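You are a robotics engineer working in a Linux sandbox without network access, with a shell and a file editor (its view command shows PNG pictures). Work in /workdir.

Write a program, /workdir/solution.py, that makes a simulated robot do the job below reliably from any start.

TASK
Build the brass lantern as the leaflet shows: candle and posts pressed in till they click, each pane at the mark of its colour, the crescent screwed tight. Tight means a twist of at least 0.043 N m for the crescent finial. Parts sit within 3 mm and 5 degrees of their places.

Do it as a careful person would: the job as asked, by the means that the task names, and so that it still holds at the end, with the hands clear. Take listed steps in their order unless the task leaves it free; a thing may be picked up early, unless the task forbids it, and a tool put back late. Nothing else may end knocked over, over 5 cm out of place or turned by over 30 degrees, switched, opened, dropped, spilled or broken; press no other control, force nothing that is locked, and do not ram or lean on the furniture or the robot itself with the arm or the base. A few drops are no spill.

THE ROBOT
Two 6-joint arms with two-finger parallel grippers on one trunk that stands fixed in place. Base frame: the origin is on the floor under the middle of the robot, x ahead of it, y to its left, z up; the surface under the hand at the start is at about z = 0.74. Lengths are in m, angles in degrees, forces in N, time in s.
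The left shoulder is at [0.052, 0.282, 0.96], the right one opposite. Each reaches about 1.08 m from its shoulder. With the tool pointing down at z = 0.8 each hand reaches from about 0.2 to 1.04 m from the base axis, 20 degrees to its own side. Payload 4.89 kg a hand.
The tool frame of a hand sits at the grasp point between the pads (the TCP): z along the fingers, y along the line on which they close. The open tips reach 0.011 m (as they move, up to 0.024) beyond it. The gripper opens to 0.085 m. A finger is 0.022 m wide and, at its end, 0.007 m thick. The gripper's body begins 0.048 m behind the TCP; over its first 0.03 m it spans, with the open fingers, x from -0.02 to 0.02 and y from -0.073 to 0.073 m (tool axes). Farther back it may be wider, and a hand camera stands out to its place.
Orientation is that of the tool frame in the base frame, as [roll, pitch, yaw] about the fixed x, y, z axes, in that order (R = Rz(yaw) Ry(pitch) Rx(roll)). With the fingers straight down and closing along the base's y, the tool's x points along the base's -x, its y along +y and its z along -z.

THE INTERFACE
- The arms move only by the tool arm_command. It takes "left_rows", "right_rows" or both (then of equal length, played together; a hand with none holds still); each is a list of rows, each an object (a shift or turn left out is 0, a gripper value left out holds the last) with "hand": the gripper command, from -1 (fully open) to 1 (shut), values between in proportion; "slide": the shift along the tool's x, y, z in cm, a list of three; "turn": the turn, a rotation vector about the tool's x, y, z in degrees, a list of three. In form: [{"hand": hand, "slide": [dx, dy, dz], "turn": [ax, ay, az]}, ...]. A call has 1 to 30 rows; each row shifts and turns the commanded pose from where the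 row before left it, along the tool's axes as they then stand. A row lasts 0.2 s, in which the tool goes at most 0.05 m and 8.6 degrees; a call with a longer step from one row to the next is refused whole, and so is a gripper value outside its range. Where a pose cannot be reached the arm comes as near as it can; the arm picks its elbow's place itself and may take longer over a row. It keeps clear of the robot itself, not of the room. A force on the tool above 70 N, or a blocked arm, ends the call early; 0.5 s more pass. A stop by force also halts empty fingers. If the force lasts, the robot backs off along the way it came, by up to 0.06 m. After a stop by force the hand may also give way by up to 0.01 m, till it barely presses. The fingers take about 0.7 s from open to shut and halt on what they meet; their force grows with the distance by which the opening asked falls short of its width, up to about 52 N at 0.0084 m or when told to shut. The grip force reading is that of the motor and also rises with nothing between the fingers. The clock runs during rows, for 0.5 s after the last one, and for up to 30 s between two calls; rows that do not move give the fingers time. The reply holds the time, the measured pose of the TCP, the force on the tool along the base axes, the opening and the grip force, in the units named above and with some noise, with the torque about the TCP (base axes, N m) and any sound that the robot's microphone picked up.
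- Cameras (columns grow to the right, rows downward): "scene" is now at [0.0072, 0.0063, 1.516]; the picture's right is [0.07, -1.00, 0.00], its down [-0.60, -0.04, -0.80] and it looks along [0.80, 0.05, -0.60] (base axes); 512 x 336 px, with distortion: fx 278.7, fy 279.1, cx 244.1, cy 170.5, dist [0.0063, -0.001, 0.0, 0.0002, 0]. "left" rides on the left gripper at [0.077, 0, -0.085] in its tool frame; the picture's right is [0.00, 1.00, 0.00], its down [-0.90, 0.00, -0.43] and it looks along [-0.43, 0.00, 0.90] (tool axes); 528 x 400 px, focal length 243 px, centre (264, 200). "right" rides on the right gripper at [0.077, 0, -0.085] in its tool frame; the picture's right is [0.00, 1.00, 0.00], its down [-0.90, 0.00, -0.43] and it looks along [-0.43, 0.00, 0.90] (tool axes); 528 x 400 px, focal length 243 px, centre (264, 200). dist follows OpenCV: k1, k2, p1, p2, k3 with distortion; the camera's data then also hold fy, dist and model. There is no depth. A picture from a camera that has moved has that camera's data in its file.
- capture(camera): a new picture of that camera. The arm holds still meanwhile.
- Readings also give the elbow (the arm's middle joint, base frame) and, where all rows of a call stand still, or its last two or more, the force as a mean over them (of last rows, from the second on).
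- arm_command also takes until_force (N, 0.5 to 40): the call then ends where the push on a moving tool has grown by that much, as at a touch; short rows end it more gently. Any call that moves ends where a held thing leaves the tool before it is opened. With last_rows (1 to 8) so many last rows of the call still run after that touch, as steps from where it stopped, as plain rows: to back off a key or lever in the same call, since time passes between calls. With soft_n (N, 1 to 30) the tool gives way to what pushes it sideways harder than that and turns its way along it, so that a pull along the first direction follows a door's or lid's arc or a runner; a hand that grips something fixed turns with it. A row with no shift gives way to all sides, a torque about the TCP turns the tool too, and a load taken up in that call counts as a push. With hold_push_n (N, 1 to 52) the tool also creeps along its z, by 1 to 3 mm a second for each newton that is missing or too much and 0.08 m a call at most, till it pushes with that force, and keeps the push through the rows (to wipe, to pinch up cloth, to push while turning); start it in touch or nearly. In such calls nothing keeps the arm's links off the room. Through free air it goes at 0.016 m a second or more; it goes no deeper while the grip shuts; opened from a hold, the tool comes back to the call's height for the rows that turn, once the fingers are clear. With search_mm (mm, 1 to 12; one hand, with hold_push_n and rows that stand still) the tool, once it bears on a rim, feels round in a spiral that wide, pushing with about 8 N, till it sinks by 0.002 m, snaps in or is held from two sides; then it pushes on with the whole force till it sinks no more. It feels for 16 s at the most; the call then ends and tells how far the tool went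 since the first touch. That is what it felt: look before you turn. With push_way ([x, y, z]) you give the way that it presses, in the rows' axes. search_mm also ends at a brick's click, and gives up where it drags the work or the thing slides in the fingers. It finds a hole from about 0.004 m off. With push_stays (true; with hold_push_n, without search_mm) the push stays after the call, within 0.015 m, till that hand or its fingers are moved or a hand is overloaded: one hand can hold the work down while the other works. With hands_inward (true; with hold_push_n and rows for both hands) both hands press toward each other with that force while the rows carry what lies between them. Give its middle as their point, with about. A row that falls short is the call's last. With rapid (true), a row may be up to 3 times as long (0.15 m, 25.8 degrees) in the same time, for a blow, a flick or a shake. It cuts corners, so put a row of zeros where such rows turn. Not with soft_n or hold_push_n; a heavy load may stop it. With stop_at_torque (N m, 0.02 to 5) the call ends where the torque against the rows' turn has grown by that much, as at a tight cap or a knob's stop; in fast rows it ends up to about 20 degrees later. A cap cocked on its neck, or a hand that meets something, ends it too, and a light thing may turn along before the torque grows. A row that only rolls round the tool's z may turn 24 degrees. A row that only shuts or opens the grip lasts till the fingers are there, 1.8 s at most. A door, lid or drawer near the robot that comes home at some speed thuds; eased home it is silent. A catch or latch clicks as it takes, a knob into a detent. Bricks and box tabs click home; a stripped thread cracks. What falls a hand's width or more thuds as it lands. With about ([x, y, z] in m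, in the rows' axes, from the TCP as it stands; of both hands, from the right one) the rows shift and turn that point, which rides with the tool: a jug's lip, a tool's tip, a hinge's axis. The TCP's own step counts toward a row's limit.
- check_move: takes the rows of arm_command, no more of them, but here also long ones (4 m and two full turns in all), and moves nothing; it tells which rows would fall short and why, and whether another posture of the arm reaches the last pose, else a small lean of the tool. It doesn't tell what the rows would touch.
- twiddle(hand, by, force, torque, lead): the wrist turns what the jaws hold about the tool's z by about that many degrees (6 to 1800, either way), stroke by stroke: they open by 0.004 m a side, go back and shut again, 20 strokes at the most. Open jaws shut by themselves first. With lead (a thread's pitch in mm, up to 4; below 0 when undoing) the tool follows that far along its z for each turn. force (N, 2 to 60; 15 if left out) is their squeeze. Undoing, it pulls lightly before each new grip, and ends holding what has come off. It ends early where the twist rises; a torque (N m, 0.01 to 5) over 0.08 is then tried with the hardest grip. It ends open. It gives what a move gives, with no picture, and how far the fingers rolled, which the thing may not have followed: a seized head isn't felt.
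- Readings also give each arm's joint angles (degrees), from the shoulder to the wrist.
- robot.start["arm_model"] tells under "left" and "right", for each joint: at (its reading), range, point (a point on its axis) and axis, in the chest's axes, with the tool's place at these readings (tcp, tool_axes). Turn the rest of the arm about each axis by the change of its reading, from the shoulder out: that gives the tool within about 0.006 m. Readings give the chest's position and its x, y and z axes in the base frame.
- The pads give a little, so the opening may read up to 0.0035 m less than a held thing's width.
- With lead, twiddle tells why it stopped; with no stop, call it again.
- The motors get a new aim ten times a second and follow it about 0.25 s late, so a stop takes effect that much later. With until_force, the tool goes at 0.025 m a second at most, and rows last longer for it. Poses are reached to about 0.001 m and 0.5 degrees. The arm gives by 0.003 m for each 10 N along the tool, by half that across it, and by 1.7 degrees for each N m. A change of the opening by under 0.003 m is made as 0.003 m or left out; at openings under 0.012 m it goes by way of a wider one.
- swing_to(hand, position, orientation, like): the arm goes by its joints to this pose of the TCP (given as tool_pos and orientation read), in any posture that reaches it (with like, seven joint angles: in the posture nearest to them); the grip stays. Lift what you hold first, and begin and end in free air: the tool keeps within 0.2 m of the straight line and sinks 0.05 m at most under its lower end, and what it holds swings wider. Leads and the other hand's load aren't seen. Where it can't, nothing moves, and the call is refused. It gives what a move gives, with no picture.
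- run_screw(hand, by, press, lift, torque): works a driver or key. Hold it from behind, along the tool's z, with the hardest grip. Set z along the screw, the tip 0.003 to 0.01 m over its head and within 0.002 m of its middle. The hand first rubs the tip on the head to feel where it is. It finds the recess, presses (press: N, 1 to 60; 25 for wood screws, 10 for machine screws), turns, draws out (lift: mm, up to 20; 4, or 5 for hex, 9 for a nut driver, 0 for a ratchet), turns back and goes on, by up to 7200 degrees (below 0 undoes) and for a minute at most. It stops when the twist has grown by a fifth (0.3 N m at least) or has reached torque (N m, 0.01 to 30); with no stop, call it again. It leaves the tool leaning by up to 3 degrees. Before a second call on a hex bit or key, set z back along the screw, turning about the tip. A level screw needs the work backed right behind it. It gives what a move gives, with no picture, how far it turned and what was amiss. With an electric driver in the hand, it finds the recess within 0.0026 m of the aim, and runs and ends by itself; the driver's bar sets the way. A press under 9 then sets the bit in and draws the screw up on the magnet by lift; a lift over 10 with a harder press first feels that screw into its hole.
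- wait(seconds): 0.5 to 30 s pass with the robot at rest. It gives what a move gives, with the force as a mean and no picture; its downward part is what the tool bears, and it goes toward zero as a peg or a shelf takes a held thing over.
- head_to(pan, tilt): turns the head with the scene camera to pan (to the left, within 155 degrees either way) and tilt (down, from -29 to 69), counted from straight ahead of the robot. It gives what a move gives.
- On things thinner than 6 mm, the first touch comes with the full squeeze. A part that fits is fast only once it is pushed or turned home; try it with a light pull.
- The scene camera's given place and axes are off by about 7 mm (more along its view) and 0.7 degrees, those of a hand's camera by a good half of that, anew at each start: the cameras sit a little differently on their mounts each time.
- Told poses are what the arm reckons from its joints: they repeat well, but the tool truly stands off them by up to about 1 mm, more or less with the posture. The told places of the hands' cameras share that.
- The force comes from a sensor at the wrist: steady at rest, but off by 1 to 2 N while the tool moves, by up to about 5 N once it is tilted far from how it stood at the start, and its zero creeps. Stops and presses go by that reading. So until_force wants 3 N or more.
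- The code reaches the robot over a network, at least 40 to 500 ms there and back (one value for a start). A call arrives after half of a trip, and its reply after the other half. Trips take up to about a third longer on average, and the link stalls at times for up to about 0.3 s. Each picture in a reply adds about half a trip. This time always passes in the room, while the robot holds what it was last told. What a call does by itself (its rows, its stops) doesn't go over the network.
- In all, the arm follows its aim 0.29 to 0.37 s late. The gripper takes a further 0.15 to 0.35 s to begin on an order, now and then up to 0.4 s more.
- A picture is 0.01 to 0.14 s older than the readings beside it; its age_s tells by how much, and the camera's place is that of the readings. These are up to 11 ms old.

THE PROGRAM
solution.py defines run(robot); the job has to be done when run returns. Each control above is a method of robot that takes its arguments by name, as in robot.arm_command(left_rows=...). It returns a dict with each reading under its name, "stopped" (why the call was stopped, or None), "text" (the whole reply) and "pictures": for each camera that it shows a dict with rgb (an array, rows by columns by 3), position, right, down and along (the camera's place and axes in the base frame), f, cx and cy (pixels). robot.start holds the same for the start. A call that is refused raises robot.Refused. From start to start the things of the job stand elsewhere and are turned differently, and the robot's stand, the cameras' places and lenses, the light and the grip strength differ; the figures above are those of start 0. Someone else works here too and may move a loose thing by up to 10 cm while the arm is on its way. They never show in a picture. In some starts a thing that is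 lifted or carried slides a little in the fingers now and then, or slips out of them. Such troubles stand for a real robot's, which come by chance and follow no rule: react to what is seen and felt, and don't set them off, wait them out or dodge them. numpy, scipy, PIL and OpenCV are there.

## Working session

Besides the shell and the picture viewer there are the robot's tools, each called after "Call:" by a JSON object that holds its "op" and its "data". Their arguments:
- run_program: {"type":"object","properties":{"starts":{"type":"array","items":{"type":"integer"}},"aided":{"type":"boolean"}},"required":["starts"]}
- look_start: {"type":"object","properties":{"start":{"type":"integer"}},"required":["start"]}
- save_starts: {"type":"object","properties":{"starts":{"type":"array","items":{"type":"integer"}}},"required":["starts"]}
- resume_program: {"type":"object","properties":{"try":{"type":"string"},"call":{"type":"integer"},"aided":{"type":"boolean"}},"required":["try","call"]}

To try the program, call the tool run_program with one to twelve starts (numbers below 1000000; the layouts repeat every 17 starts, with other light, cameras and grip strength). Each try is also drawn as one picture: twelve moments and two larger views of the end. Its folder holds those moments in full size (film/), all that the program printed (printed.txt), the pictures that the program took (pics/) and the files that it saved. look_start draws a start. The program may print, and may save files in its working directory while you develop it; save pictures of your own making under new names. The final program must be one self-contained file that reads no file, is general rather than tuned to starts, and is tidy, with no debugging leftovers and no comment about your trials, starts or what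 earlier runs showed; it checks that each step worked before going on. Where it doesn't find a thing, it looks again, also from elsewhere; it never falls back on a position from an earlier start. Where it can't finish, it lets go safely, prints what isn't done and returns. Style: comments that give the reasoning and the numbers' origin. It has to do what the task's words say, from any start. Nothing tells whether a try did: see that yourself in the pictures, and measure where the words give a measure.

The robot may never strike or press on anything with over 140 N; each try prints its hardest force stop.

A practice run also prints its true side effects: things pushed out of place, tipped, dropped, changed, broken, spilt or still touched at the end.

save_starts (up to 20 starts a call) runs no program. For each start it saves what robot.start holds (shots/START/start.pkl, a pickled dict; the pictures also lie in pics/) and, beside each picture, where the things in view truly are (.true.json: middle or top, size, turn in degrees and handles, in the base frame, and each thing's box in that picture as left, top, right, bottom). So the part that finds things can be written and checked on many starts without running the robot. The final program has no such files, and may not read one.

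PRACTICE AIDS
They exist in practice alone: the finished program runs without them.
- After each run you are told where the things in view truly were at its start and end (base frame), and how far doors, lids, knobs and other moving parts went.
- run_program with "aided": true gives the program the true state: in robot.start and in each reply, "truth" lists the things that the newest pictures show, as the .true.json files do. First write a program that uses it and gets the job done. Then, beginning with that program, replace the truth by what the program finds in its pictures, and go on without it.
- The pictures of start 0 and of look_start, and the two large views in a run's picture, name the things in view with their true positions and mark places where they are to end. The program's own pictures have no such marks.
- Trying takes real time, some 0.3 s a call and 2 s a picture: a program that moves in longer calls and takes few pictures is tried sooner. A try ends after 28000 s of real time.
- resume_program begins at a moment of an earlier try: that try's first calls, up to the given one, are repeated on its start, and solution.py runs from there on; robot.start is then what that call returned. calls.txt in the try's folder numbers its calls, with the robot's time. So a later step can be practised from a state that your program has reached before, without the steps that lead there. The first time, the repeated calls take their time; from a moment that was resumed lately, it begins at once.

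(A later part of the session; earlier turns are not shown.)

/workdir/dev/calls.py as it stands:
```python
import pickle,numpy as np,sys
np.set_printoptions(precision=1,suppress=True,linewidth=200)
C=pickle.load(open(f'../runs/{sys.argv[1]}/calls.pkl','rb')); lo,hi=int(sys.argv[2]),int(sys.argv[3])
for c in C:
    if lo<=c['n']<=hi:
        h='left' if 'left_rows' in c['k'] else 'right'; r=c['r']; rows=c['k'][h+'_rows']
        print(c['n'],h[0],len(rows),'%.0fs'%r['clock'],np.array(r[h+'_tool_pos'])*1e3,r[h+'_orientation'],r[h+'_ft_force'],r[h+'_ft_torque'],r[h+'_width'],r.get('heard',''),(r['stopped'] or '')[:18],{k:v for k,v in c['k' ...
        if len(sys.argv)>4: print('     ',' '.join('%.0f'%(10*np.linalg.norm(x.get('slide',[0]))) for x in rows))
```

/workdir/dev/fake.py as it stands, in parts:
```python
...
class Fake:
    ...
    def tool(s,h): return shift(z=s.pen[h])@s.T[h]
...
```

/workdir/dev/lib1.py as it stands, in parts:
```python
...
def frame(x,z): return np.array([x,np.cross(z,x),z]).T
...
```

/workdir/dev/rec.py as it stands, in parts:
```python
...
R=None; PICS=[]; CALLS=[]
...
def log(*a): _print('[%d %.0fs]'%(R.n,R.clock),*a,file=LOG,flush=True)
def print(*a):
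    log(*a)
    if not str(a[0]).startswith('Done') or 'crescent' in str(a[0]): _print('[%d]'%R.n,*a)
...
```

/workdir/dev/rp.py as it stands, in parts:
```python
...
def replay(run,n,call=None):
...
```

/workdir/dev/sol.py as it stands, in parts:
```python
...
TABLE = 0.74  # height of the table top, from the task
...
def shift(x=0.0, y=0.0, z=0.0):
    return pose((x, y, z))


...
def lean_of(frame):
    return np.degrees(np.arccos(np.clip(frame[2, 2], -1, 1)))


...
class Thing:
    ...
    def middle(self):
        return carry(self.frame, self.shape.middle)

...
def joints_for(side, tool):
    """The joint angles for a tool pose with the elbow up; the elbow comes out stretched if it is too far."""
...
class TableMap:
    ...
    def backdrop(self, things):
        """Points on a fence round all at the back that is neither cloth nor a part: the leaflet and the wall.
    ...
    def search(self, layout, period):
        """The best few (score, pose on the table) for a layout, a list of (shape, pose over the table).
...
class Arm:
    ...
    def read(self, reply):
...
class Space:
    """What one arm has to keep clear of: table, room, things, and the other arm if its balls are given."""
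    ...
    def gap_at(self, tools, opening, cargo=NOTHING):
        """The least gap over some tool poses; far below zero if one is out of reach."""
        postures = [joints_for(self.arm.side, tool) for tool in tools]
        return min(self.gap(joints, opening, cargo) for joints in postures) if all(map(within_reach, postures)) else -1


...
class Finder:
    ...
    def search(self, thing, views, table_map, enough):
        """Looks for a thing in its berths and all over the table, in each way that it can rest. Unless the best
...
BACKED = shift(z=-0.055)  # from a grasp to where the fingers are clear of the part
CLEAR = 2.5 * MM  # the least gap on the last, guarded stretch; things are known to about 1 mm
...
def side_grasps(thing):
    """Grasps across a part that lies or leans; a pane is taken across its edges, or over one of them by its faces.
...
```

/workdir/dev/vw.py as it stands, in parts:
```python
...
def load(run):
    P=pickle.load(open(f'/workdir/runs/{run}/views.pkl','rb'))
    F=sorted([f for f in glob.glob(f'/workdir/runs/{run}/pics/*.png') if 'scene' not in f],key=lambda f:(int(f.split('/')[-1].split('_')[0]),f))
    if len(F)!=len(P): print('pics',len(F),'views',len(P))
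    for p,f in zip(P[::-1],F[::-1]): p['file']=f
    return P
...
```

View /workdir/runs/025_start74/film.png

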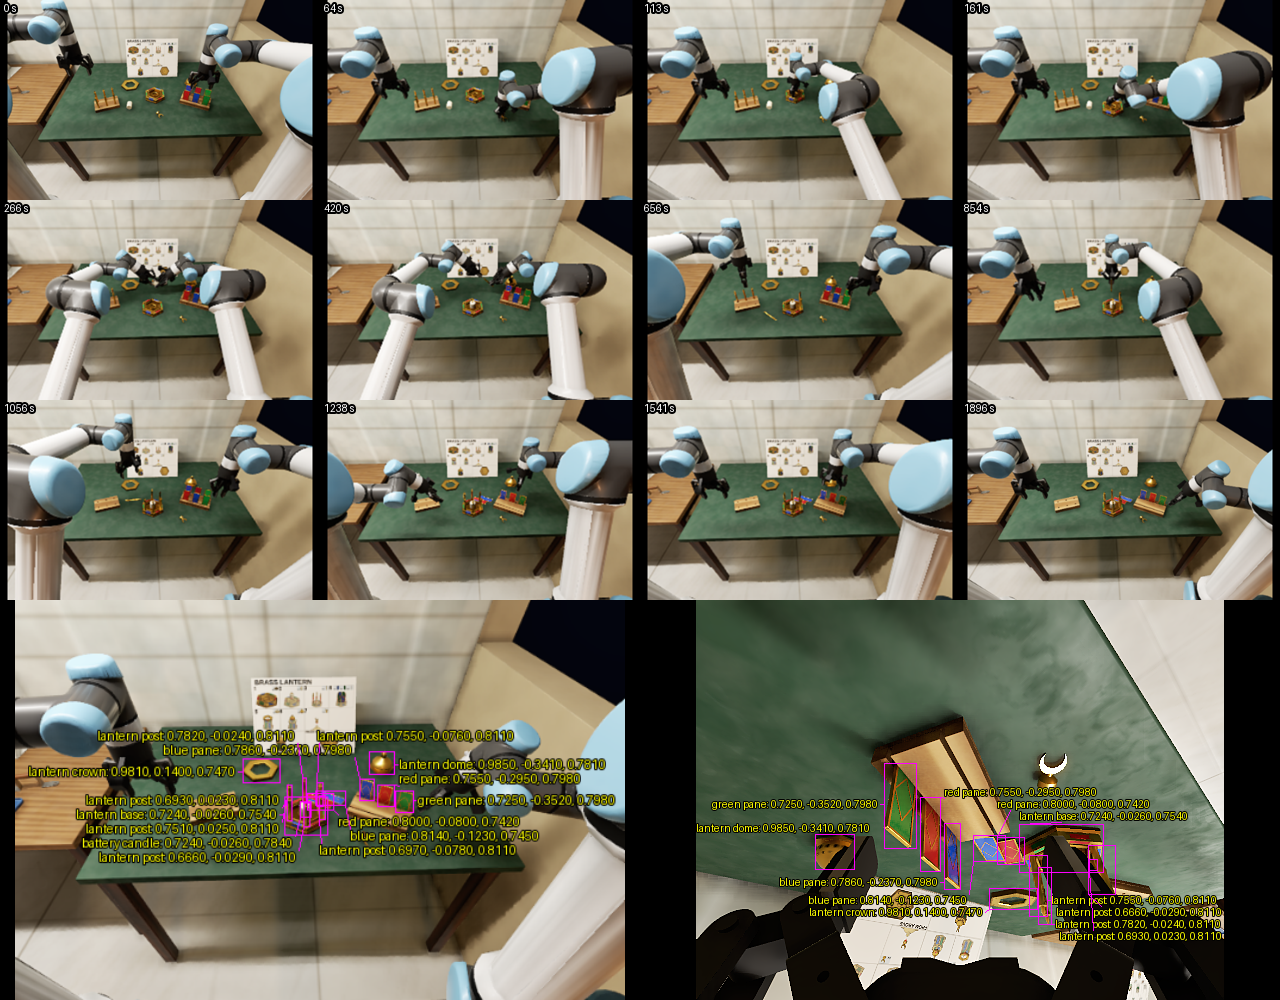

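```bash
cd /workdir/dev && python calls.py 025_start74 628 637 v; echo; python calls.py 025_start73 549 555 v; python - <<'E'
import pickle,numpy as np
from scipy.spatial.transform import Rotation as Ro
np.set_printoptions(precision=0,suppress=True,linewidth=200)
for run,n in(('025_start74',633),('025_start73',553)):
    C=pickle.load(open(f'../runs/{run}/calls.pkl','rb')); k=next(i for i,c in enumerate(C) if c['n']==n); r=C[k-1]['r']
    p=np.array(r['right_tool_pos']); R=Ro.from_euler('xyz',r['right_orientation'],degrees=True); out=[]
    for row in C[k]['k']['right_rows']:
        p=p+R.apply(np.array(row.get('slide',[0,0,0]))/100); R=R*Ro.from_rotvec(row.get('turn',[0,0,0]),degrees=True); out.append(np.r_[p*1e3,R.as_euler('xyz',degrees=True)[2]])
    print(run,*out)
E
```

```text
628 r 2 1172s [ 724.2 -375.7  888.7] [180.0, 0.2, -113.9] [-0.3, -0.1, 0.3] [0.01, -0.04, 0.02] 0.0183   {}
      6 6
629 r 8 1174s [ 725.4 -375.8  850.3] [179.9, 0.2, -114.4] [0.2, -0.4, -0.2] [0.06, 0.02, 0.02] 0.0183   {'until_force': 4}
      5 5 5 5 5 5 5 5
630 r 3 1175s [ 724.4 -376.2  844.1] [-179.9, -0.3, -113.9] [-0.2, -0.4, 0.2] [0.06, -0.04, 0.04] 0.0183   {'until_force': 4}
      2 2 2
631 r 1 1177s [ 724.4 -376.1  844.1] [-179.9, -0.3, -113.9] [-0.1, -0.5, -0.4] [0.06, -0.03, 0.04] 0.0043   {}
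      0
632 r 6 1179s [ 724.9 -376.3  874.3] [179.9, -0.3, -113.9] [-1.0, -0.4, -0.3] [0.13, 0.03, -0.01] 0.0043   {}
      5 5 5 5 5 5
633 l 10 1182s [ 549.2  340.2 1020. ] [-179.7, 0.2, -179.9] [1.0, 0.0, 0.6] [0.02, 0.15, 0.0] 0.0853   {}
      29 30 31 31 32 32 33 33 34 34
634 r 30 1198s [829.1  37.5 880.9] [-179.9, 0.0, -169.8] [0.0, -0.7, -0.2] [0.12, -0.03, 0.0] 0.0043   {}
      11 12 12 14 23 9 0 24 25 25 25 26 2 0 20 19 19 19 18 18 18 17 17 17 16 16 15 16 16 15
635 r 9 1201s [720.3  73.3 884.4] [179.9, -0.2, -178.0] [0.7, -0.3, 0.3] [0.06, 0.08, 0.01] 0.0043   {}
      15 15 6 0 18 22 27 32 2
636 l 11 1204s [651.2 170.8 927.8] [180.0, 35.1, 119.8] [1.4, -0.1, 0.3] [0.04, 0.2, -0.16] 0.0853   {}
      25 24 23 22 22 21 20 19 18 18 10

549 r 8 1212s [ 771.1 -442.2  850.6] [180.0, -0.1, 87.2] [0.6, 0.2, -0.3] [-0.03, 0.09, 0.01] 0.0185   {'until_force': 4}
      5 5 5 5 5 5 5 5
550 r 4 1214s [ 770.1 -442.1  843.8] [180.0, -0.1, 87.2] [0.9, -0.1, 0.2] [0.03, 0.16, 0.0] 0.0185   {'until_force': 4}
      2 2 2 2
551 r 1 1216s [ 770.1 -442.1  843.7] [180.0, -0.1, 87.2] [0.8, -0.2, 0.2] [0.05, 0.15, 0.01] 0.0044   {}
      0
552 r 6 1218s [ 769.8 -441.9  874. ] [180.0, -0.1, 87.2] [0.7, -0.1, -0.9] [0.01, 0.09, -0.02] 0.0044   {}
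      5 5 5 5 5 5
553 l 12 1222s [ 549.6  340.2 1021.3] [179.9, 0.0, 179.9] [0.7, 0.0, 0.1] [0.01, 0.08, -0.01] 0.0291   {}
      19 19 31 40 39 38 37 36 35 34 33 27
554 r 26 1231s [624.1 -25.6 882.5] [-179.8, 0.4, 88.6] [0.8, -0.2, -0.3] [0.04, 0.11, 0.01] 0.012   {}
      11 11 12 13 14 21 25 25 25 14 0 23 24 24 24 25 25 25 25 26 26 22 25 7 0 0
555 r 1 1233s [624.1 -25.7 882.6] [-179.8, 0.4, 88.6] [0.9, -0.3, -0.3] [0.05, 0.14, 0.0] 0.0   {}
      0Traceback (most recent call last):
  File "<stdin>", line 7, in <module>
KeyError: 'right_rows'
```

```bash
cd /workdir/dev && export OMP_NUM_THREADS=1 OPENBLAS_NUM_THREADS=1 && python vw.py 025_start74 626 636 637 657 -k 2
```

```text
627 right
637 right
637 right
657 right
```

View /workdir/view/a.png

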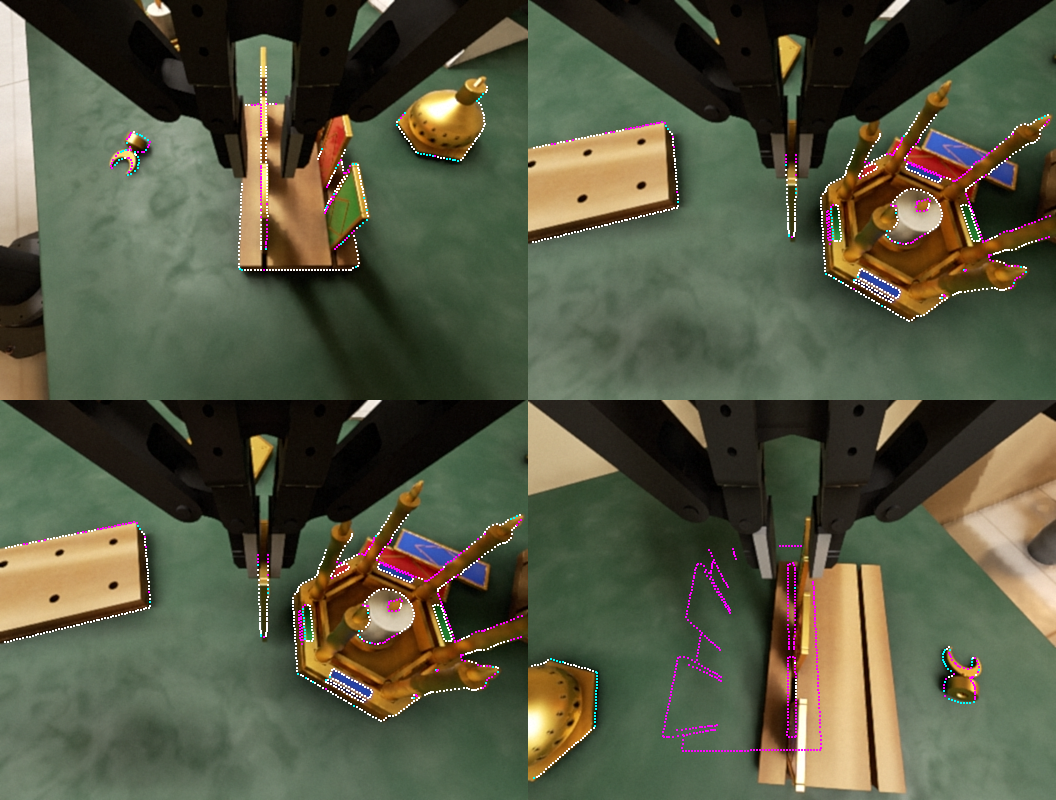

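```bash
cd /workdir && python - <<'E'
import glob,re,numpy as np
for f in sorted(glob.glob('runs/025*/log.txt')):
    L=open(f).read().split('\n')
    for i,l in enumerate(L):
        if 'DROP ' in l and ' at ' in l:
            name=l.split('DROP ')[1].split()[0]; p=np.array([float(x) for x in re.findall(r'-?\d+\.\d*',l.split('m)')[1])])
            nxt=next((m for m in L[i+1:] if ('choose '+name) in m and 'NOT' not in m or ('search '+name) in m and 'NOT' not in m or 'pick' in m or "can't" in m),'')
            q=re.search(r'\[\s*(-?\d+\.\d*)\s+(-?\d+\.\d*)\s+(-?\d+\.\d*)\s*\]',nxt[8:])
            q=np.array([float(x) for x in q.groups()]) if q and 'pick' not in nxt else None
            print(f[14:16],l.split(']')[0][1:].split()[0],name,l.split(' at ')[1].split('[')[0],p.round(),'->',q.round() if q is not None else nxt[:60],'%.0f'%np.hypot(*(q-p)[:2]) if q is not None else '')
E
```

```text
71 72 candle 2 of 38 (0.08 of 0.24 m)  [766. -18. 798.] -> [745. -62. 758.] 48
71 180 post 14 of 18 (0.24 of 0.30 m)  [639. -38. 785.] -> [583. -39. 747.] 57
71 253 post 13 of 15 (0.29 of 0.29 m)  [533. 162. 788.] -> [320 649s] Trying again: the post can't be found. 
72 122 post 23 of 25 (0.44 of 0.45 m)  [ 625. -112.  788.] -> [ 597. -130.  747.] 34
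72 232 post 2 of 15 (0.04 of 0.27 m)  [750. 159. 782.] -> [723. 128. 747.] 40
72 393 pane 11 of 29 (0.18 of 0.47 m)  [ 592. -210.  780.] -> [ 551. -196.  742.] 43
72 524 pane 13 of 20 (0.16 of 0.23 m)  [ 744. -160.  800.] -> [ 752. -165.  790.] 10
72 647 pane 10 of 21 (0.19 of 0.43 m)  [ 912. -213.  782.] -> [ 922. -237.  790.] 26
72 779 finial 23 of 25 (0.32 of 0.32 m)  [885.  29. 819.] -> [918.  62. 749.] 46
73 73 candle 0 of 35 (0.02 of 0.13 m)  [852.  40. 812.] -> [864.  56. 758.] 20
73 154 post 21 of 24 (0.42 of 0.45 m)  [ 744. -129.  788.] -> [ 711. -162.  747.] 46
73 231 post 15 of 23 (0.32 of 0.44 m)  [632.  38. 780.] -> [599. -16. 747.] 63
73 310 post 4 of 26 (0.08 of 0.52 m)  [740. 321. 780.] -> [695. 348. 747.] 52
73 383 post 10 of 15 (0.20 of 0.28 m)  [676.  86. 782.] -> [654.  57. 747.] 36
73 553 pane 22 of 24 (0.46 of 0.47 m)  [625. -32. 788.] -> [583. -80. 742.] 64
74 107 candle 12 of 27 (0.24 of 0.31 m)  [895. -30. 795.] -> [899. -77. 758.] 47
74 184 post 19 of 26 (0.40 of 0.52 m)  [607. -28. 783.] -> [625. -54. 747.] 32
74 333 post 3 of 16 (0.07 of 0.30 m)  [709. 176. 780.] -> [658. 119. 747.] 77
74 408 post 15 of 22 (0.32 of 0.46 m)  [877. 107. 788.] -> [880.  43. 747.] 64
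74 482 post 9 of 14 (0.18 of 0.26 m)  [713. 139. 786.] -> [688.  89. 747.] 56
74 558 post 6 of 14 (0.07 of 0.17 m)  [801. 168. 783.] -> [809. 105. 747.] 64
75 107 candle 3 of 14 (0.07 of 0.23 m)  [894.  36. 782.] -> [895.  16. 758.] 20
75 296 post 11 of 14 (0.24 of 0.26 m)  [599. -77. 792.] -> [549. -83. 747.] 50
75 445 pane 14 of 31 (0.19 of 0.48 m)  [ 930. -220.  782.] -> [ 874. -158.  742.] 84
75 545 pane 0 of 37 (0.01 of 0.70 m)  [ 849. -498.  788.] -> [ 851. -498.  793.] 2
75 594 pane 1 of 14 (0.02 of 0.26 m)  [ 889. -336.  780.] -> [ 895. -350.  798.] 15
75 671 pane 6 of 28 (0.10 of 0.48 m)  [ 925. -428.  809.] -> [ 927. -588.  742.] 160
76 73 candle 10 of 21 (0.19 of 0.29 m)  [926. 155. 791.] -> [929. 146. 758.] 10
76 247 post 15 of 40 (0.27 of 0.64 m)  [810. 153. 786.] -> [868. 137. 747.] 61
76 323 post 0 of 20 (0.02 of 0.40 m)  [768. 278. 780.] -> [750. 209. 747.] 72
76 396 post 20 of 25 (0.40 of 0.50 m)  [859.  63. 800.] -> [905.  -0. 747.] 78
76 475 post 2 of 12 (0.05 of 0.27 m)  [783. 204. 782.] -> [767. 137. 747.] 68
76 548 post 14 of 22 (0.23 of 0.34 m)  [882. 174. 785.] -> [886. 121. 747.] 53
76 687 pane 32 of 36 (0.51 of 0.57 m)  [790.  85. 841.] -> [811. 138. 742.] 57
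76 757 pane 44 of 46 (0.42 of 0.42 m)  [697.  68. 788.] -> [586. -38. 760.] 153
76 914 crown 20 of 22 (0.41 of 0.42 m)  [764.  -6. 898.] -> [764.  -5. 855.] 1
76 963 dome 7 of 21 (0.15 of 0.43 m)  [ 967. -167.  801.] -> [ 982. -231.  782.] 66
76 1018 finial 0 of 32 (0.02 of 0.38 m)  [1008.  -63.  786.] -> [1028.  -91.  749.] 34
77 107 candle 12 of 18 (0.12 of 0.15 m)  [692. 162. 793.] -> [703. 197. 758.] 37
77 180 post 24 of 36 (0.47 of 0.66 m)  [698.  26. 799.] -> [579. 225. 747.] 232
77 259 post 25 of 26 (0.58 of 0.58 m)  [ 722. -184.  788.] -> [ 719. -211.  747.] 28
77 337 post 6 of 25 (0.09 of 0.45 m)  [776. 247. 782.] -> [732. 254. 747.] 45
77 455 post 6 of 21 (0.13 of 0.42 m)  [786. 292. 783.] -> [749. 305. 747.] 39
77 557 post 9 of 12 (0.22 of 0.26 m)  [821.  45. 787.] -> [803.  10. 747.] 40
77 811 pane 3 of 32 (0.06 of 0.39 m)  [ 861. -247.  798.] -> [ 850. -217.  767.] 32
77 917 crown 13 of 21 (0.29 of 0.42 m)  [794. -48. 900.] -> [846. -38. 747.] 53
77 971 dome 12 of 13 (0.28 of 0.28 m)  [798.  11. 882.] -> [847. -36. 782.] 69
77 1052 finial 2 of 42 (0.07 of 0.22 m)  [770. 130. 803.] -> [778. 170. 749.] 41
79 73 candle 28 of 51 (0.20 of 0.55 m)  [864.  73. 799.] -> [834. -53. 758.] 130
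79 350 pane 19 of 24 (0.36 of 0.43 m)  [612.  58. 786.] -> [603. -46. 742.] 104
79 451 pane 38 of 47 (0.52 of 0.56 m)  [768. 106. 845.] -> [835. 135. 742.] 73
79 520 pane 26 of 31 (0.32 of 0.36 m)  [726. -70. 786.] -> [741. -50. 742.] 25
79 591 pane 14 of 16 (0.27 of 0.28 m)  [817.  25. 789.] -> [769. -54. 742.] 93
79 695 crown 14 of 24 (0.30 of 0.43 m)  [849. 118. 881.] -> [857. 119. 747.] 8
79 778 finial 15 of 41 (0.18 of 0.30 m)  [ 725. -317.  797.] -> [ 711. -335.  749.] 22
80 73 candle 15 of 22 (0.09 of 0.11 m)  [696. 156. 804.] -> [678.  82. 758.] 75
80 184 post 12 of 29 (0.26 of 0.62 m)  [855.  56. 785.] -> [849.  23. 747.] 33
80 324 post 6 of 26 (0.10 of 0.53 m)  [860. 269. 791.] -> [798. 255. 747.] 63
80 401 post 33 of 35 (0.59 of 0.61 m)  [768. -60. 789.] -> [730. -41. 747.] 42
80 532 pane 5 of 19 (0.08 of 0.35 m)  [ 726. -268.  786.] -> [ 692. -278.  742.] 35
80 606 pane 17 of 30 (0.12 of 0.24 m)  [ 778. -138.  780.] -> [ 776. -172.  742.] 34
80 714 pane 19 of 34 (0.29 of 0.39 m)  [ 656. -311.  781.] -> [ 667. -308.  790.] 12
80 832 finial 1 of 35 (0.05 of 0.17 m)  [774.  22. 790.] -> [760.   6. 749.] 21
81 201 post 8 of 23 (0.17 of 0.46 m)  [864. 121. 785.] -> [879.  78. 747.] 46
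81 381 post 12 of 13 (0.23 of 0.23 m)  [822.  78. 788.] -> [824.  55. 747.] 23
81 457 post 7 of 15 (0.13 of 0.27 m)  [793. 244. 785.] -> [892.  50. 747.] 218
81 569 pane 1 of 32 (0.02 of 0.43 m)  [ 809. -268.  779.] -> [ 808. -281.  798.] 14
81 624 pane 5 of 25 (0.09 of 0.46 m)  [ 740. -328.  780.] -> [ 719. -395.  742.] 71
81 723 pane 34 of 37 (0.31 of 0.34 m)  [809. -67. 788.] -> [786. -71. 756.] 24
81 824 crown 11 of 21 (0.25 of 0.43 m)  [878.  91. 888.] -> [869. 105. 747.] 16
81 912 finial 6 of 26 (0.10 of 0.25 m)  [884. -67. 789.] -> [860. -75. 749.] 25
83 73 candle 0 of 40 (0.02 of 0.13 m)  [721.  92. 813.] -> [718. 101. 758.] 10
83 187 post 24 of 29 (0.33 of 0.40 m)  [618.   0. 782.] -> [622. -37. 747.] 37
83 297 post 8 of 23 (0.15 of 0.38 m)  [738. 246. 810.] -> [367 705s] Trying again: the post can't be found. 
84 149 post 11 of 31 (0.23 of 0.60 m)  [671. 234. 780.] -> [676. 196. 747.] 38
84 355 post 2 of 13 (0.04 of 0.22 m)  [810. 294. 782.] -> [818. 264. 747.] 32
84 428 pane 19 of 22 (0.37 of 0.40 m)  [630. -71. 787.] -> [ 723. -121.  742.] 105
84 530 pane 33 of 45 (0.47 of 0.69 m)  [827.  -3. 780.] -> [822.  23. 742.] 26
84 666 pane 12 of 13 (0.20 of 0.20 m)  [795. -23. 788.] -> [ 816. -135.  742.] 114
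84 799 crown 15 of 26 (0.29 of 0.47 m)  [814.  74. 880.] -> [835.  50. 747.] 32
84 861 dome 2 of 16 (0.07 of 0.29 m)  [925.  43. 780.] -> [1007.   19.  782.] 86
84 913 finial 47 of 58 (0.15 of 0.21 m)  [873. 155. 846.] -> [954. 201. 749.] 92
```

```bash
cd /workdir && sed -n 1,30p runs/025_start77/log.txt | cut -c1-260; grep -n -B3 -A8 "didn't go in" runs/025_start77/log.txt | cut -c1-400 | head -40
```

```text
[26 33s] search base [856.7 -46.9 754. ] [(1508, 0.73), (1508, 0.73)]
[26 33s] search post rack [886.1 291.6 751.8] [(1898, 0.71)]
[26 33s] search pane rack [ 861.2 -279.9  753. ] [(2262, 0.72)]
[26 33s] search crown [1027.3  109.3  747. ] [(725, 0.93), (715, 0.61), (725, 0.93)]
[26 33s] search dome [1020.   -71.7  781.5] [(430, 0.91), (418, 0.91), (408, 0.76)]
[26 33s] search candle [753.2  94.8 758. ] [(315, 0.92), (314, 0.92), (230, 0.36), (209, 0.18), (230, 0.23), (220, 0.12), (232, 0.2), (194, 0.18), (198, 0.28)]
[26 33s] search finial [853.1 113.7 749. ] [(254, 0.82), (251, 0.34), (255, 0.81), (254, 0.36)]
[26 33s] survey [('base', 2392, 0.75), ('post rack', 2164, 0.72), ('pane rack', 2555, 0.71), ('crown', 921, 0.92), ('dome', 508, 0.92), ('candle', 408, 0.9), ('finial', 378, 0.8)] [array([ 3.3, -3.4, -7.1,  0.3,  0.2, -0.2]), array([-0.2,  0.1, -4.6,  0.2, -0.
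[32 58s]  close base False [(54.4, [0.0, 0.3, 0.5]), (54.4, [-0.1, 0.2, 1.9]), (54.4, [0.1, 0.6, -0.4])]
[32 58s] Trying again: the grip missed the base.
[42 75s] search base [772.9 -63.9 754. ] [(1130, 0.79), (1147, 0.78), (1152, 0.78), (1136, 0.78)]
[50 89s] STOP stopped in row 3 (right hand): the held thing left the tool; the commanded pose is now the measured one
[50 89s] Trying again: the base slipped out of the right hand.
[68 119s] pick base right tilt 0 w 44.4 [] F [  0.1   0.1 -11.5]
[76 133s] moved base [702. -69. 754.]
[99 170s] calib [[('base', 1752, 0.86)], [('base', 1725, 0.79)]] [array([ 2.2, -2.3, -8.2,  0.4,  0.2, -0.2]), array([ 0.7,  0.8, -5.3,  0.3, -0.4, -0.4])] base [702.2 -67.6 754. ] (array([-0.2, -0.4, -0. ]), 0)
[99 170s] Done: base.
[99 170s] cpu 23 mem 211
[107 183s] pick candle right tilt 0 w 35.5 [] F [ 0.2  0.2 -0.8]
[107 183s] DROP candle at 12 of 18 (0.12 of 0.15 m) [691.7 162.  793.3]
[109 190s] Trying again: the candle slipped out of the right hand.
[118 205s] search candle [702.8 197.1 758. ] [(176, 0.91), (174, 0.17), (65, 0.27), (65, 0.2), (107, 0.05)]
[118 205s] choose candle  [702.4 197.2 758. ] axis [0.42, 0.91, -0.0] [(175, 0.92), (173, 0.42), (211, 0.25), (234, 0.21), (236, 0.21), (225, 0.23), (212, 0.23), (229, 0.21), (213, 0.24), (231, 0.2)] truth (array([ 0.6, -0.2,  0. ]), 90)
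[126 218s] choose candle  [702.1 197.7 758. ] axis [0.42, 0.91, 0.0] [(358, 0.92), (361, 0.34)] truth (array([ 0.9, -0.7,  0. ]), 90)
[134 232s] pick candle left tilt 0 w 35.2 [] F [ 0.   0.3 -0.6]
[140 257s]  measure True rough [-0.3 -0.1  0.4 -0.3 -0.   0. ] base [0. 0. 0.] 172/0.82 168/0.84 168/0.84 144/0.22 169/0.85 172/0.82 168/0.85 171/0.81 162/0.19 177/0.14 [] truth (array([ 0.3, -0.2, -1.1]), 45)
[144 263s]  close candle True [(50.3, [-0.2, -1.2, 0.3]), (50.3, [0.0, -1.5, 0.4]), (35.5, [-0.1, -2.2, 0.2])]
[151 276s]  measure True rough [-0.1  0.4 -0.1  0.  -0.2 -1.1] base [ 0.9 -0.  -0. ] 109/0.83 108/0.83 109/0.83 107/0.59 107/0.82 109/0.83 107/0.81 109/0.84 103/0.50 107/0.84 [('base', 589, 0.75)] truth (array([ 0.6,  0.4, -0.9]), 0)
[155 284s]  measure True fine [-0.4  0.3 -0.4 -0.1  0.2 -0. ] base [-0.9 -0.1  0. ] 102/0.62 [('base', 644, 0.73)] truth (array([-0.6, -0.7, -0.5]), 0)
[166 302s]  press (np.True_, True) start [0.1 0. ] (-0.1 0.5 0.9|-0 0 4) (0.2 0.7 0.8|-1 0 7) (0.3 0.3 0.7|-2 1 10) (0.5 0.6 0.6|-3 -0 14) (-0.1 0.3 -0.3|-2 1 16) (-0.2 0.3 -0.3|1 -0 7)
113-[634 1170s]  measure True rough [ 0.3 -0.1  0.3 -0.1  0.6 -0.1] base [-1.8 -0.   0.1] 114/0.86 113/0.87 112/0.88 101/0.72 114/0.87 113/0.87 93/0.51 128/0.48 80/0.44 167/0.44 [('base', 859, 0.73)] truth (array([-0.4,  0.4, -0.6]), 0)
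114-[638 1177s]  measure True fine [-0.2  0.   0.4 -0.   0.  -0. ] base [ 0.4 -0.1 -0. ] 53/0.61 [('base', 807, 0.7)] truth (array([-0.6, -0. , -0.3]), 1)
115-[648 1193s]  press (False, False) start [-0.3 -0. ] (-0.3 0.0 5.7|-0 0 4) (-0.3 0.1 5.7|-0 -0 6) (-0.3 0.2 5.7|-1 0 8) (-0.3 0.1 5.7|0 -0 4)
116:[650 1196s] Trying again: the pane didn't go in.
117-[654 1200s]  measure True rough [-0.1 -0.  -4.9 -0.   0.1  0. ] base [-0.4 -0.1  0.1] 113/0.75 107/0.87 107/0.87 97/0.68 108/0.87 107/0.87 93/0.54 127/0.49 90/0.52 173/0.31 [('base', 858, 0.72)] truth (array([-0.3,  0.3, -0.7]), 0)
118-[658 1207s]  measure True fine [ 0.3 -0.   0.2 -0.  -0.  -0. ] base [ 0.5  0.  -0.1] 50/0.63 [('base', 805, 0.68)] truth (array([-0.4,  0. , -0.7]), 0)
119-[666 1221s]  press (np.True_, False) start [-0.5 -0.5] (0.4 -0.3 1.3|0 0 5) (0.4 -0.3 1.3|0 0 5)
120-[671 1227s]  check pane 0.4 [[('pane', 39, 0.69), ('base', 789, 0.65)]] truth (array([-0.2,  0.3,  0.3]), 0)
121-[678 1239s] pick pane right tilt 0 w 4.4 [] F [-0.2 -0.2 -0.5]
122-[684 1262s]  measure True rough [ 1.1 -0.2  0.  -0.2 -0.2  0.1] base [0.7 0.2 0.2] 112/0.76 112/0.76 106/0.70 105/0.68 114/0.76 105/0.66 113/0.75 114/0.54 88/0.25 144/0.33 [('base', 908, 0.69)] truth (array([-0. , -0.5, -0.6]), 0)
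123-[688 1270s]  measure True fine [-0.   0.  -0.4  0.  -0.  -0. ] base [-0.1 -0.6 -0.2] 54/0.57 [('base', 812, 0.69)] truth (array([ 0.1,  0.4, -0.1]), 0)
124-[696 1283s]  press (np.True_, False) start [-0.2 -0.8] (0.1 0.2 0.1|-1 -1 5) (-0.4 -0.2 -0.0|1 1 4)
--
127-[712 1318s]  measure True rough [-0.8  0.1  0.4  0.   0.2 -0. ] base [-0.8  0.5  0. ] 139/0.75 139/0.76 121/0.62 122/0.55 141/0.75 140/0.76 110/0.52 135/0.50 132/0.37 157/0.31 [('base', 886, 0.7)] truth (array([ 0.2, -0.3, -0.2]), 1)
128-[716 1326s]  measure True fine [ 0.   0.  -0.3  0.  -0.1 -0. ] base [ 0.1 -0.2  0.1] 52/0.43 [('base', 836, 0.69)] truth (array([-0.1, -0.5, -4.4]), 0)
129-[726 1342s]  press (False, False) start [ 0.4 -0.2] (0.4 0.1 4.3|-2 -0 5) (0.4 -0.2 4.2|-1 1 7) (0.4 0.1 4.2|-2 -1 9) (-0.3 -0.4 4.6|1 1 4)
130:[728 1346s] Trying again: the pane didn't go in.
131-[732 1350s]  measure True rough [-0.3  0.  -4.7  0.   0.3 -0. ] base [-0.2  0.2 -0.1] 137/0.74 130/0.78 131/0.77 116/0.58 130/0.79 129/0.79 104/0.46 129/0.44 129/0.37 153/0.33 [('base', 878, 0.71)] truth (array([0.1, 0.1, 0.6]), 0)
132-[736 1358s]  measure True fine [-0.3  0.  -0.  -0.   0.  -0. ] base [-0.1 -0.2  0. ] 60/0.57 [('base', 830, 0.68)] truth (array([-0.2, -0.4,  0.2]), 0)
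133-[744 1372s]  press (np.True_, False) start [-1.2  1.5] (0.8 0.4 -0.3|-3 0 4) (0.6 0.4 -0.3|-2 0 4)
134-[749 1378s]  check pane 1.3 [[('pane', 53, 0.59), ('base', 784, 0.68)]] truth (array([1.2, 0.3, 0.3]), 0)
135-[756 1390s] pick pane right tilt 0 w 4.4 [] F [ 0.   0.1 -0.3]
136-[760 1406s]  measure True rough [ 0.   0.3  0.2  0.2 -0.  -0.4] base [ 0.8 -0.7 -0.1] 108/0.83 105/0.84 106/0.81 104/0.82 106/0.83 108/0.84 106/0.83 106/0.82 103/0.83 139/0.34 [('base', 985, 0.73)] truth (array([ 0.7, -0.3,  0.2]), 0)
137-[764 1414s]  measure True fine [ 0.3  0.1  0.   0.  -0.  -0. ] base [-0.4 -0.3 -0.1] 27/0.73 [('base', 831, 0.62)] truth (array([ 0.1, -0.7, -0.4]), 0)
138-[771 1426s]  press (np.True_, False) start [-0.7 -0.8] (0.3 -0.2 0.1|1 -0 2)
```

```bash
cd /workdir/dev && export OMP_NUM_THREADS=1 OPENBLAS_NUM_THREADS=1 && cat > t38.py <<'E'
from rp import *
for run,n,name in(('025_start72',385,'post'),('025_start75',683,'pane'),('025_start80',624,'pane')):
    job=replay(run,n+2); c=job.cell; L,R=c.arms
    P=[p for p in job.P if p['n']>n][0]
    for t,(nm,col,F,on,d) in zip(c.things,P['state']): t.frame,t.on=F,c.things[on] if on is not None else None
    t=next(t for t in c.things if t.name==name and not t.on); print(run,t.middle,t.frame[:3,2],c.left,c.right,'backdrop x',c.backdrop[(abs(c.backdrop[:,1]-t.middle[1])<.05)&(c.backdrop[:,2]<.745),0].min(initial=9))
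    rows=[]
    for a in c.arms:
        a.load=None; sp=Space(c,a,spared=[t]); sp.floor=TABLE-CLEAR
        for g in side_grasps(t):
            T=t.frame@g.tool; gs=[sp.gap_at([x],g.opening) for x in(T,T@shift(z=-.025),T@BACKED,shift(z=.03)@T)]
            rows.append((min(gs),a.name,np.array(gs)*1e3,round(180-lean_of(T)),g.tool[:3,3]*1e3,joints_for(a.side,T).round()))
    rows.sort(key=lambda r:-r[0]); print(len(rows),sum(r[0]>-.5 for r in rows))
    for r in rows[:4]: print('  ',*r[1:])
E
timeout 550 python t38.py; python vw.py 025_start80 622 -k 1 >/dev/null; cp ../view/a.png /tmp/p80.png; python vw.py 025_start72 383 -k 1 > /dev/null; cp ../view/a.png /tmp/p72.png;  python vw.py 025_start75 681 -k 1 >/dev/null; python -c "
from PIL import Image
I=[Image.open(f) for f in('/tmp/p72.png','../view/a.png','/tmp/p80.png')]; W=Image.new('RGB',(528*3,400))
for k,i in enumerate(I): W.paste(i,(528*k,0))
W.save('../view/a.png')"
```

```text
025_start72 [1.09 0.04 0.75] [ 0.05 -1.   -0.  ] 0.6480000000000012 -0.6659999999999999 backdrop x 1.1070000000000007
120 0
   left [-1000. -1000. -1000. -1000.] 14 [-20.33  -1.78  29.91] [  9.  88.   0.  91.  76. -78.]
   left [-1000. -1000. -1000. -1000.] 0 [-18.4   -1.61  35.  ] [ 12.  87.   0.  87.  90. -75.]
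   left [-1000. -1000. -1000. -1000.] 0 [-20.67  -1.81  35.  ] [ 12.  87.   0.  87.  90. -75.]
   left [-1000. -1000. -1000. -1000.] 14 [-20.33  -1.78  40.09] [ 15.  87.   0.  83. 103. -72.]
025_start75 [ 0.93 -0.59  0.74] [ 0.12 -0.99  0.  ] 0.59 -0.72 backdrop x 1.1880000000000006
24 12
   right [-0.08 -0.08 -0.08 -0.08] 0 [ 0.   20.81 15.  ] [-18.  67.  41. 108.  90.  66.]
   right [-0.08 -0.08 -0.08 -0.08] 0 [-0.   20.81 15.  ] [ -18.   67.   41.  108.   90. -114.]
   right [-16.91 -16.91 -16.91 -16.91] 0 [ 0.   20.81 35.  ] [-19.  68.  39. 107.  90.  64.]
   right [-16.91 -16.91 -16.91 -16.91] 0 [ 0.   20.81 35.  ] [ -19.   68.   39.  107.   90. -116.]
025_start80 [ 0.78 -0.17  0.74] [ 0.07 -1.    0.  ] 0.6330000000000011 -0.6659999999999999 backdrop x 1.1070000000000007
24 14
   right [-4.49 -4.53  3.87 -4.52] 0 [-0.   20.81 92.  ] [  6.  49.  77. 126.  90. -88.]
   right [-4.49 -4.53  3.87 -4.52] 0 [-0.   20.81 92.  ] [  6.  49.  77. 126.  90.  92.]
   right [-6.09 -5.89 -2.12 -6.08] 0 [-0.   20.81 15.  ] [ 12.  51.  73. 124.  90. -83.]
   right [-6.09 -5.89 -2.12 -6.08] 0 [-0.   20.81 15.  ] [ 12.  51.  73. 124.  90.  97.]
```

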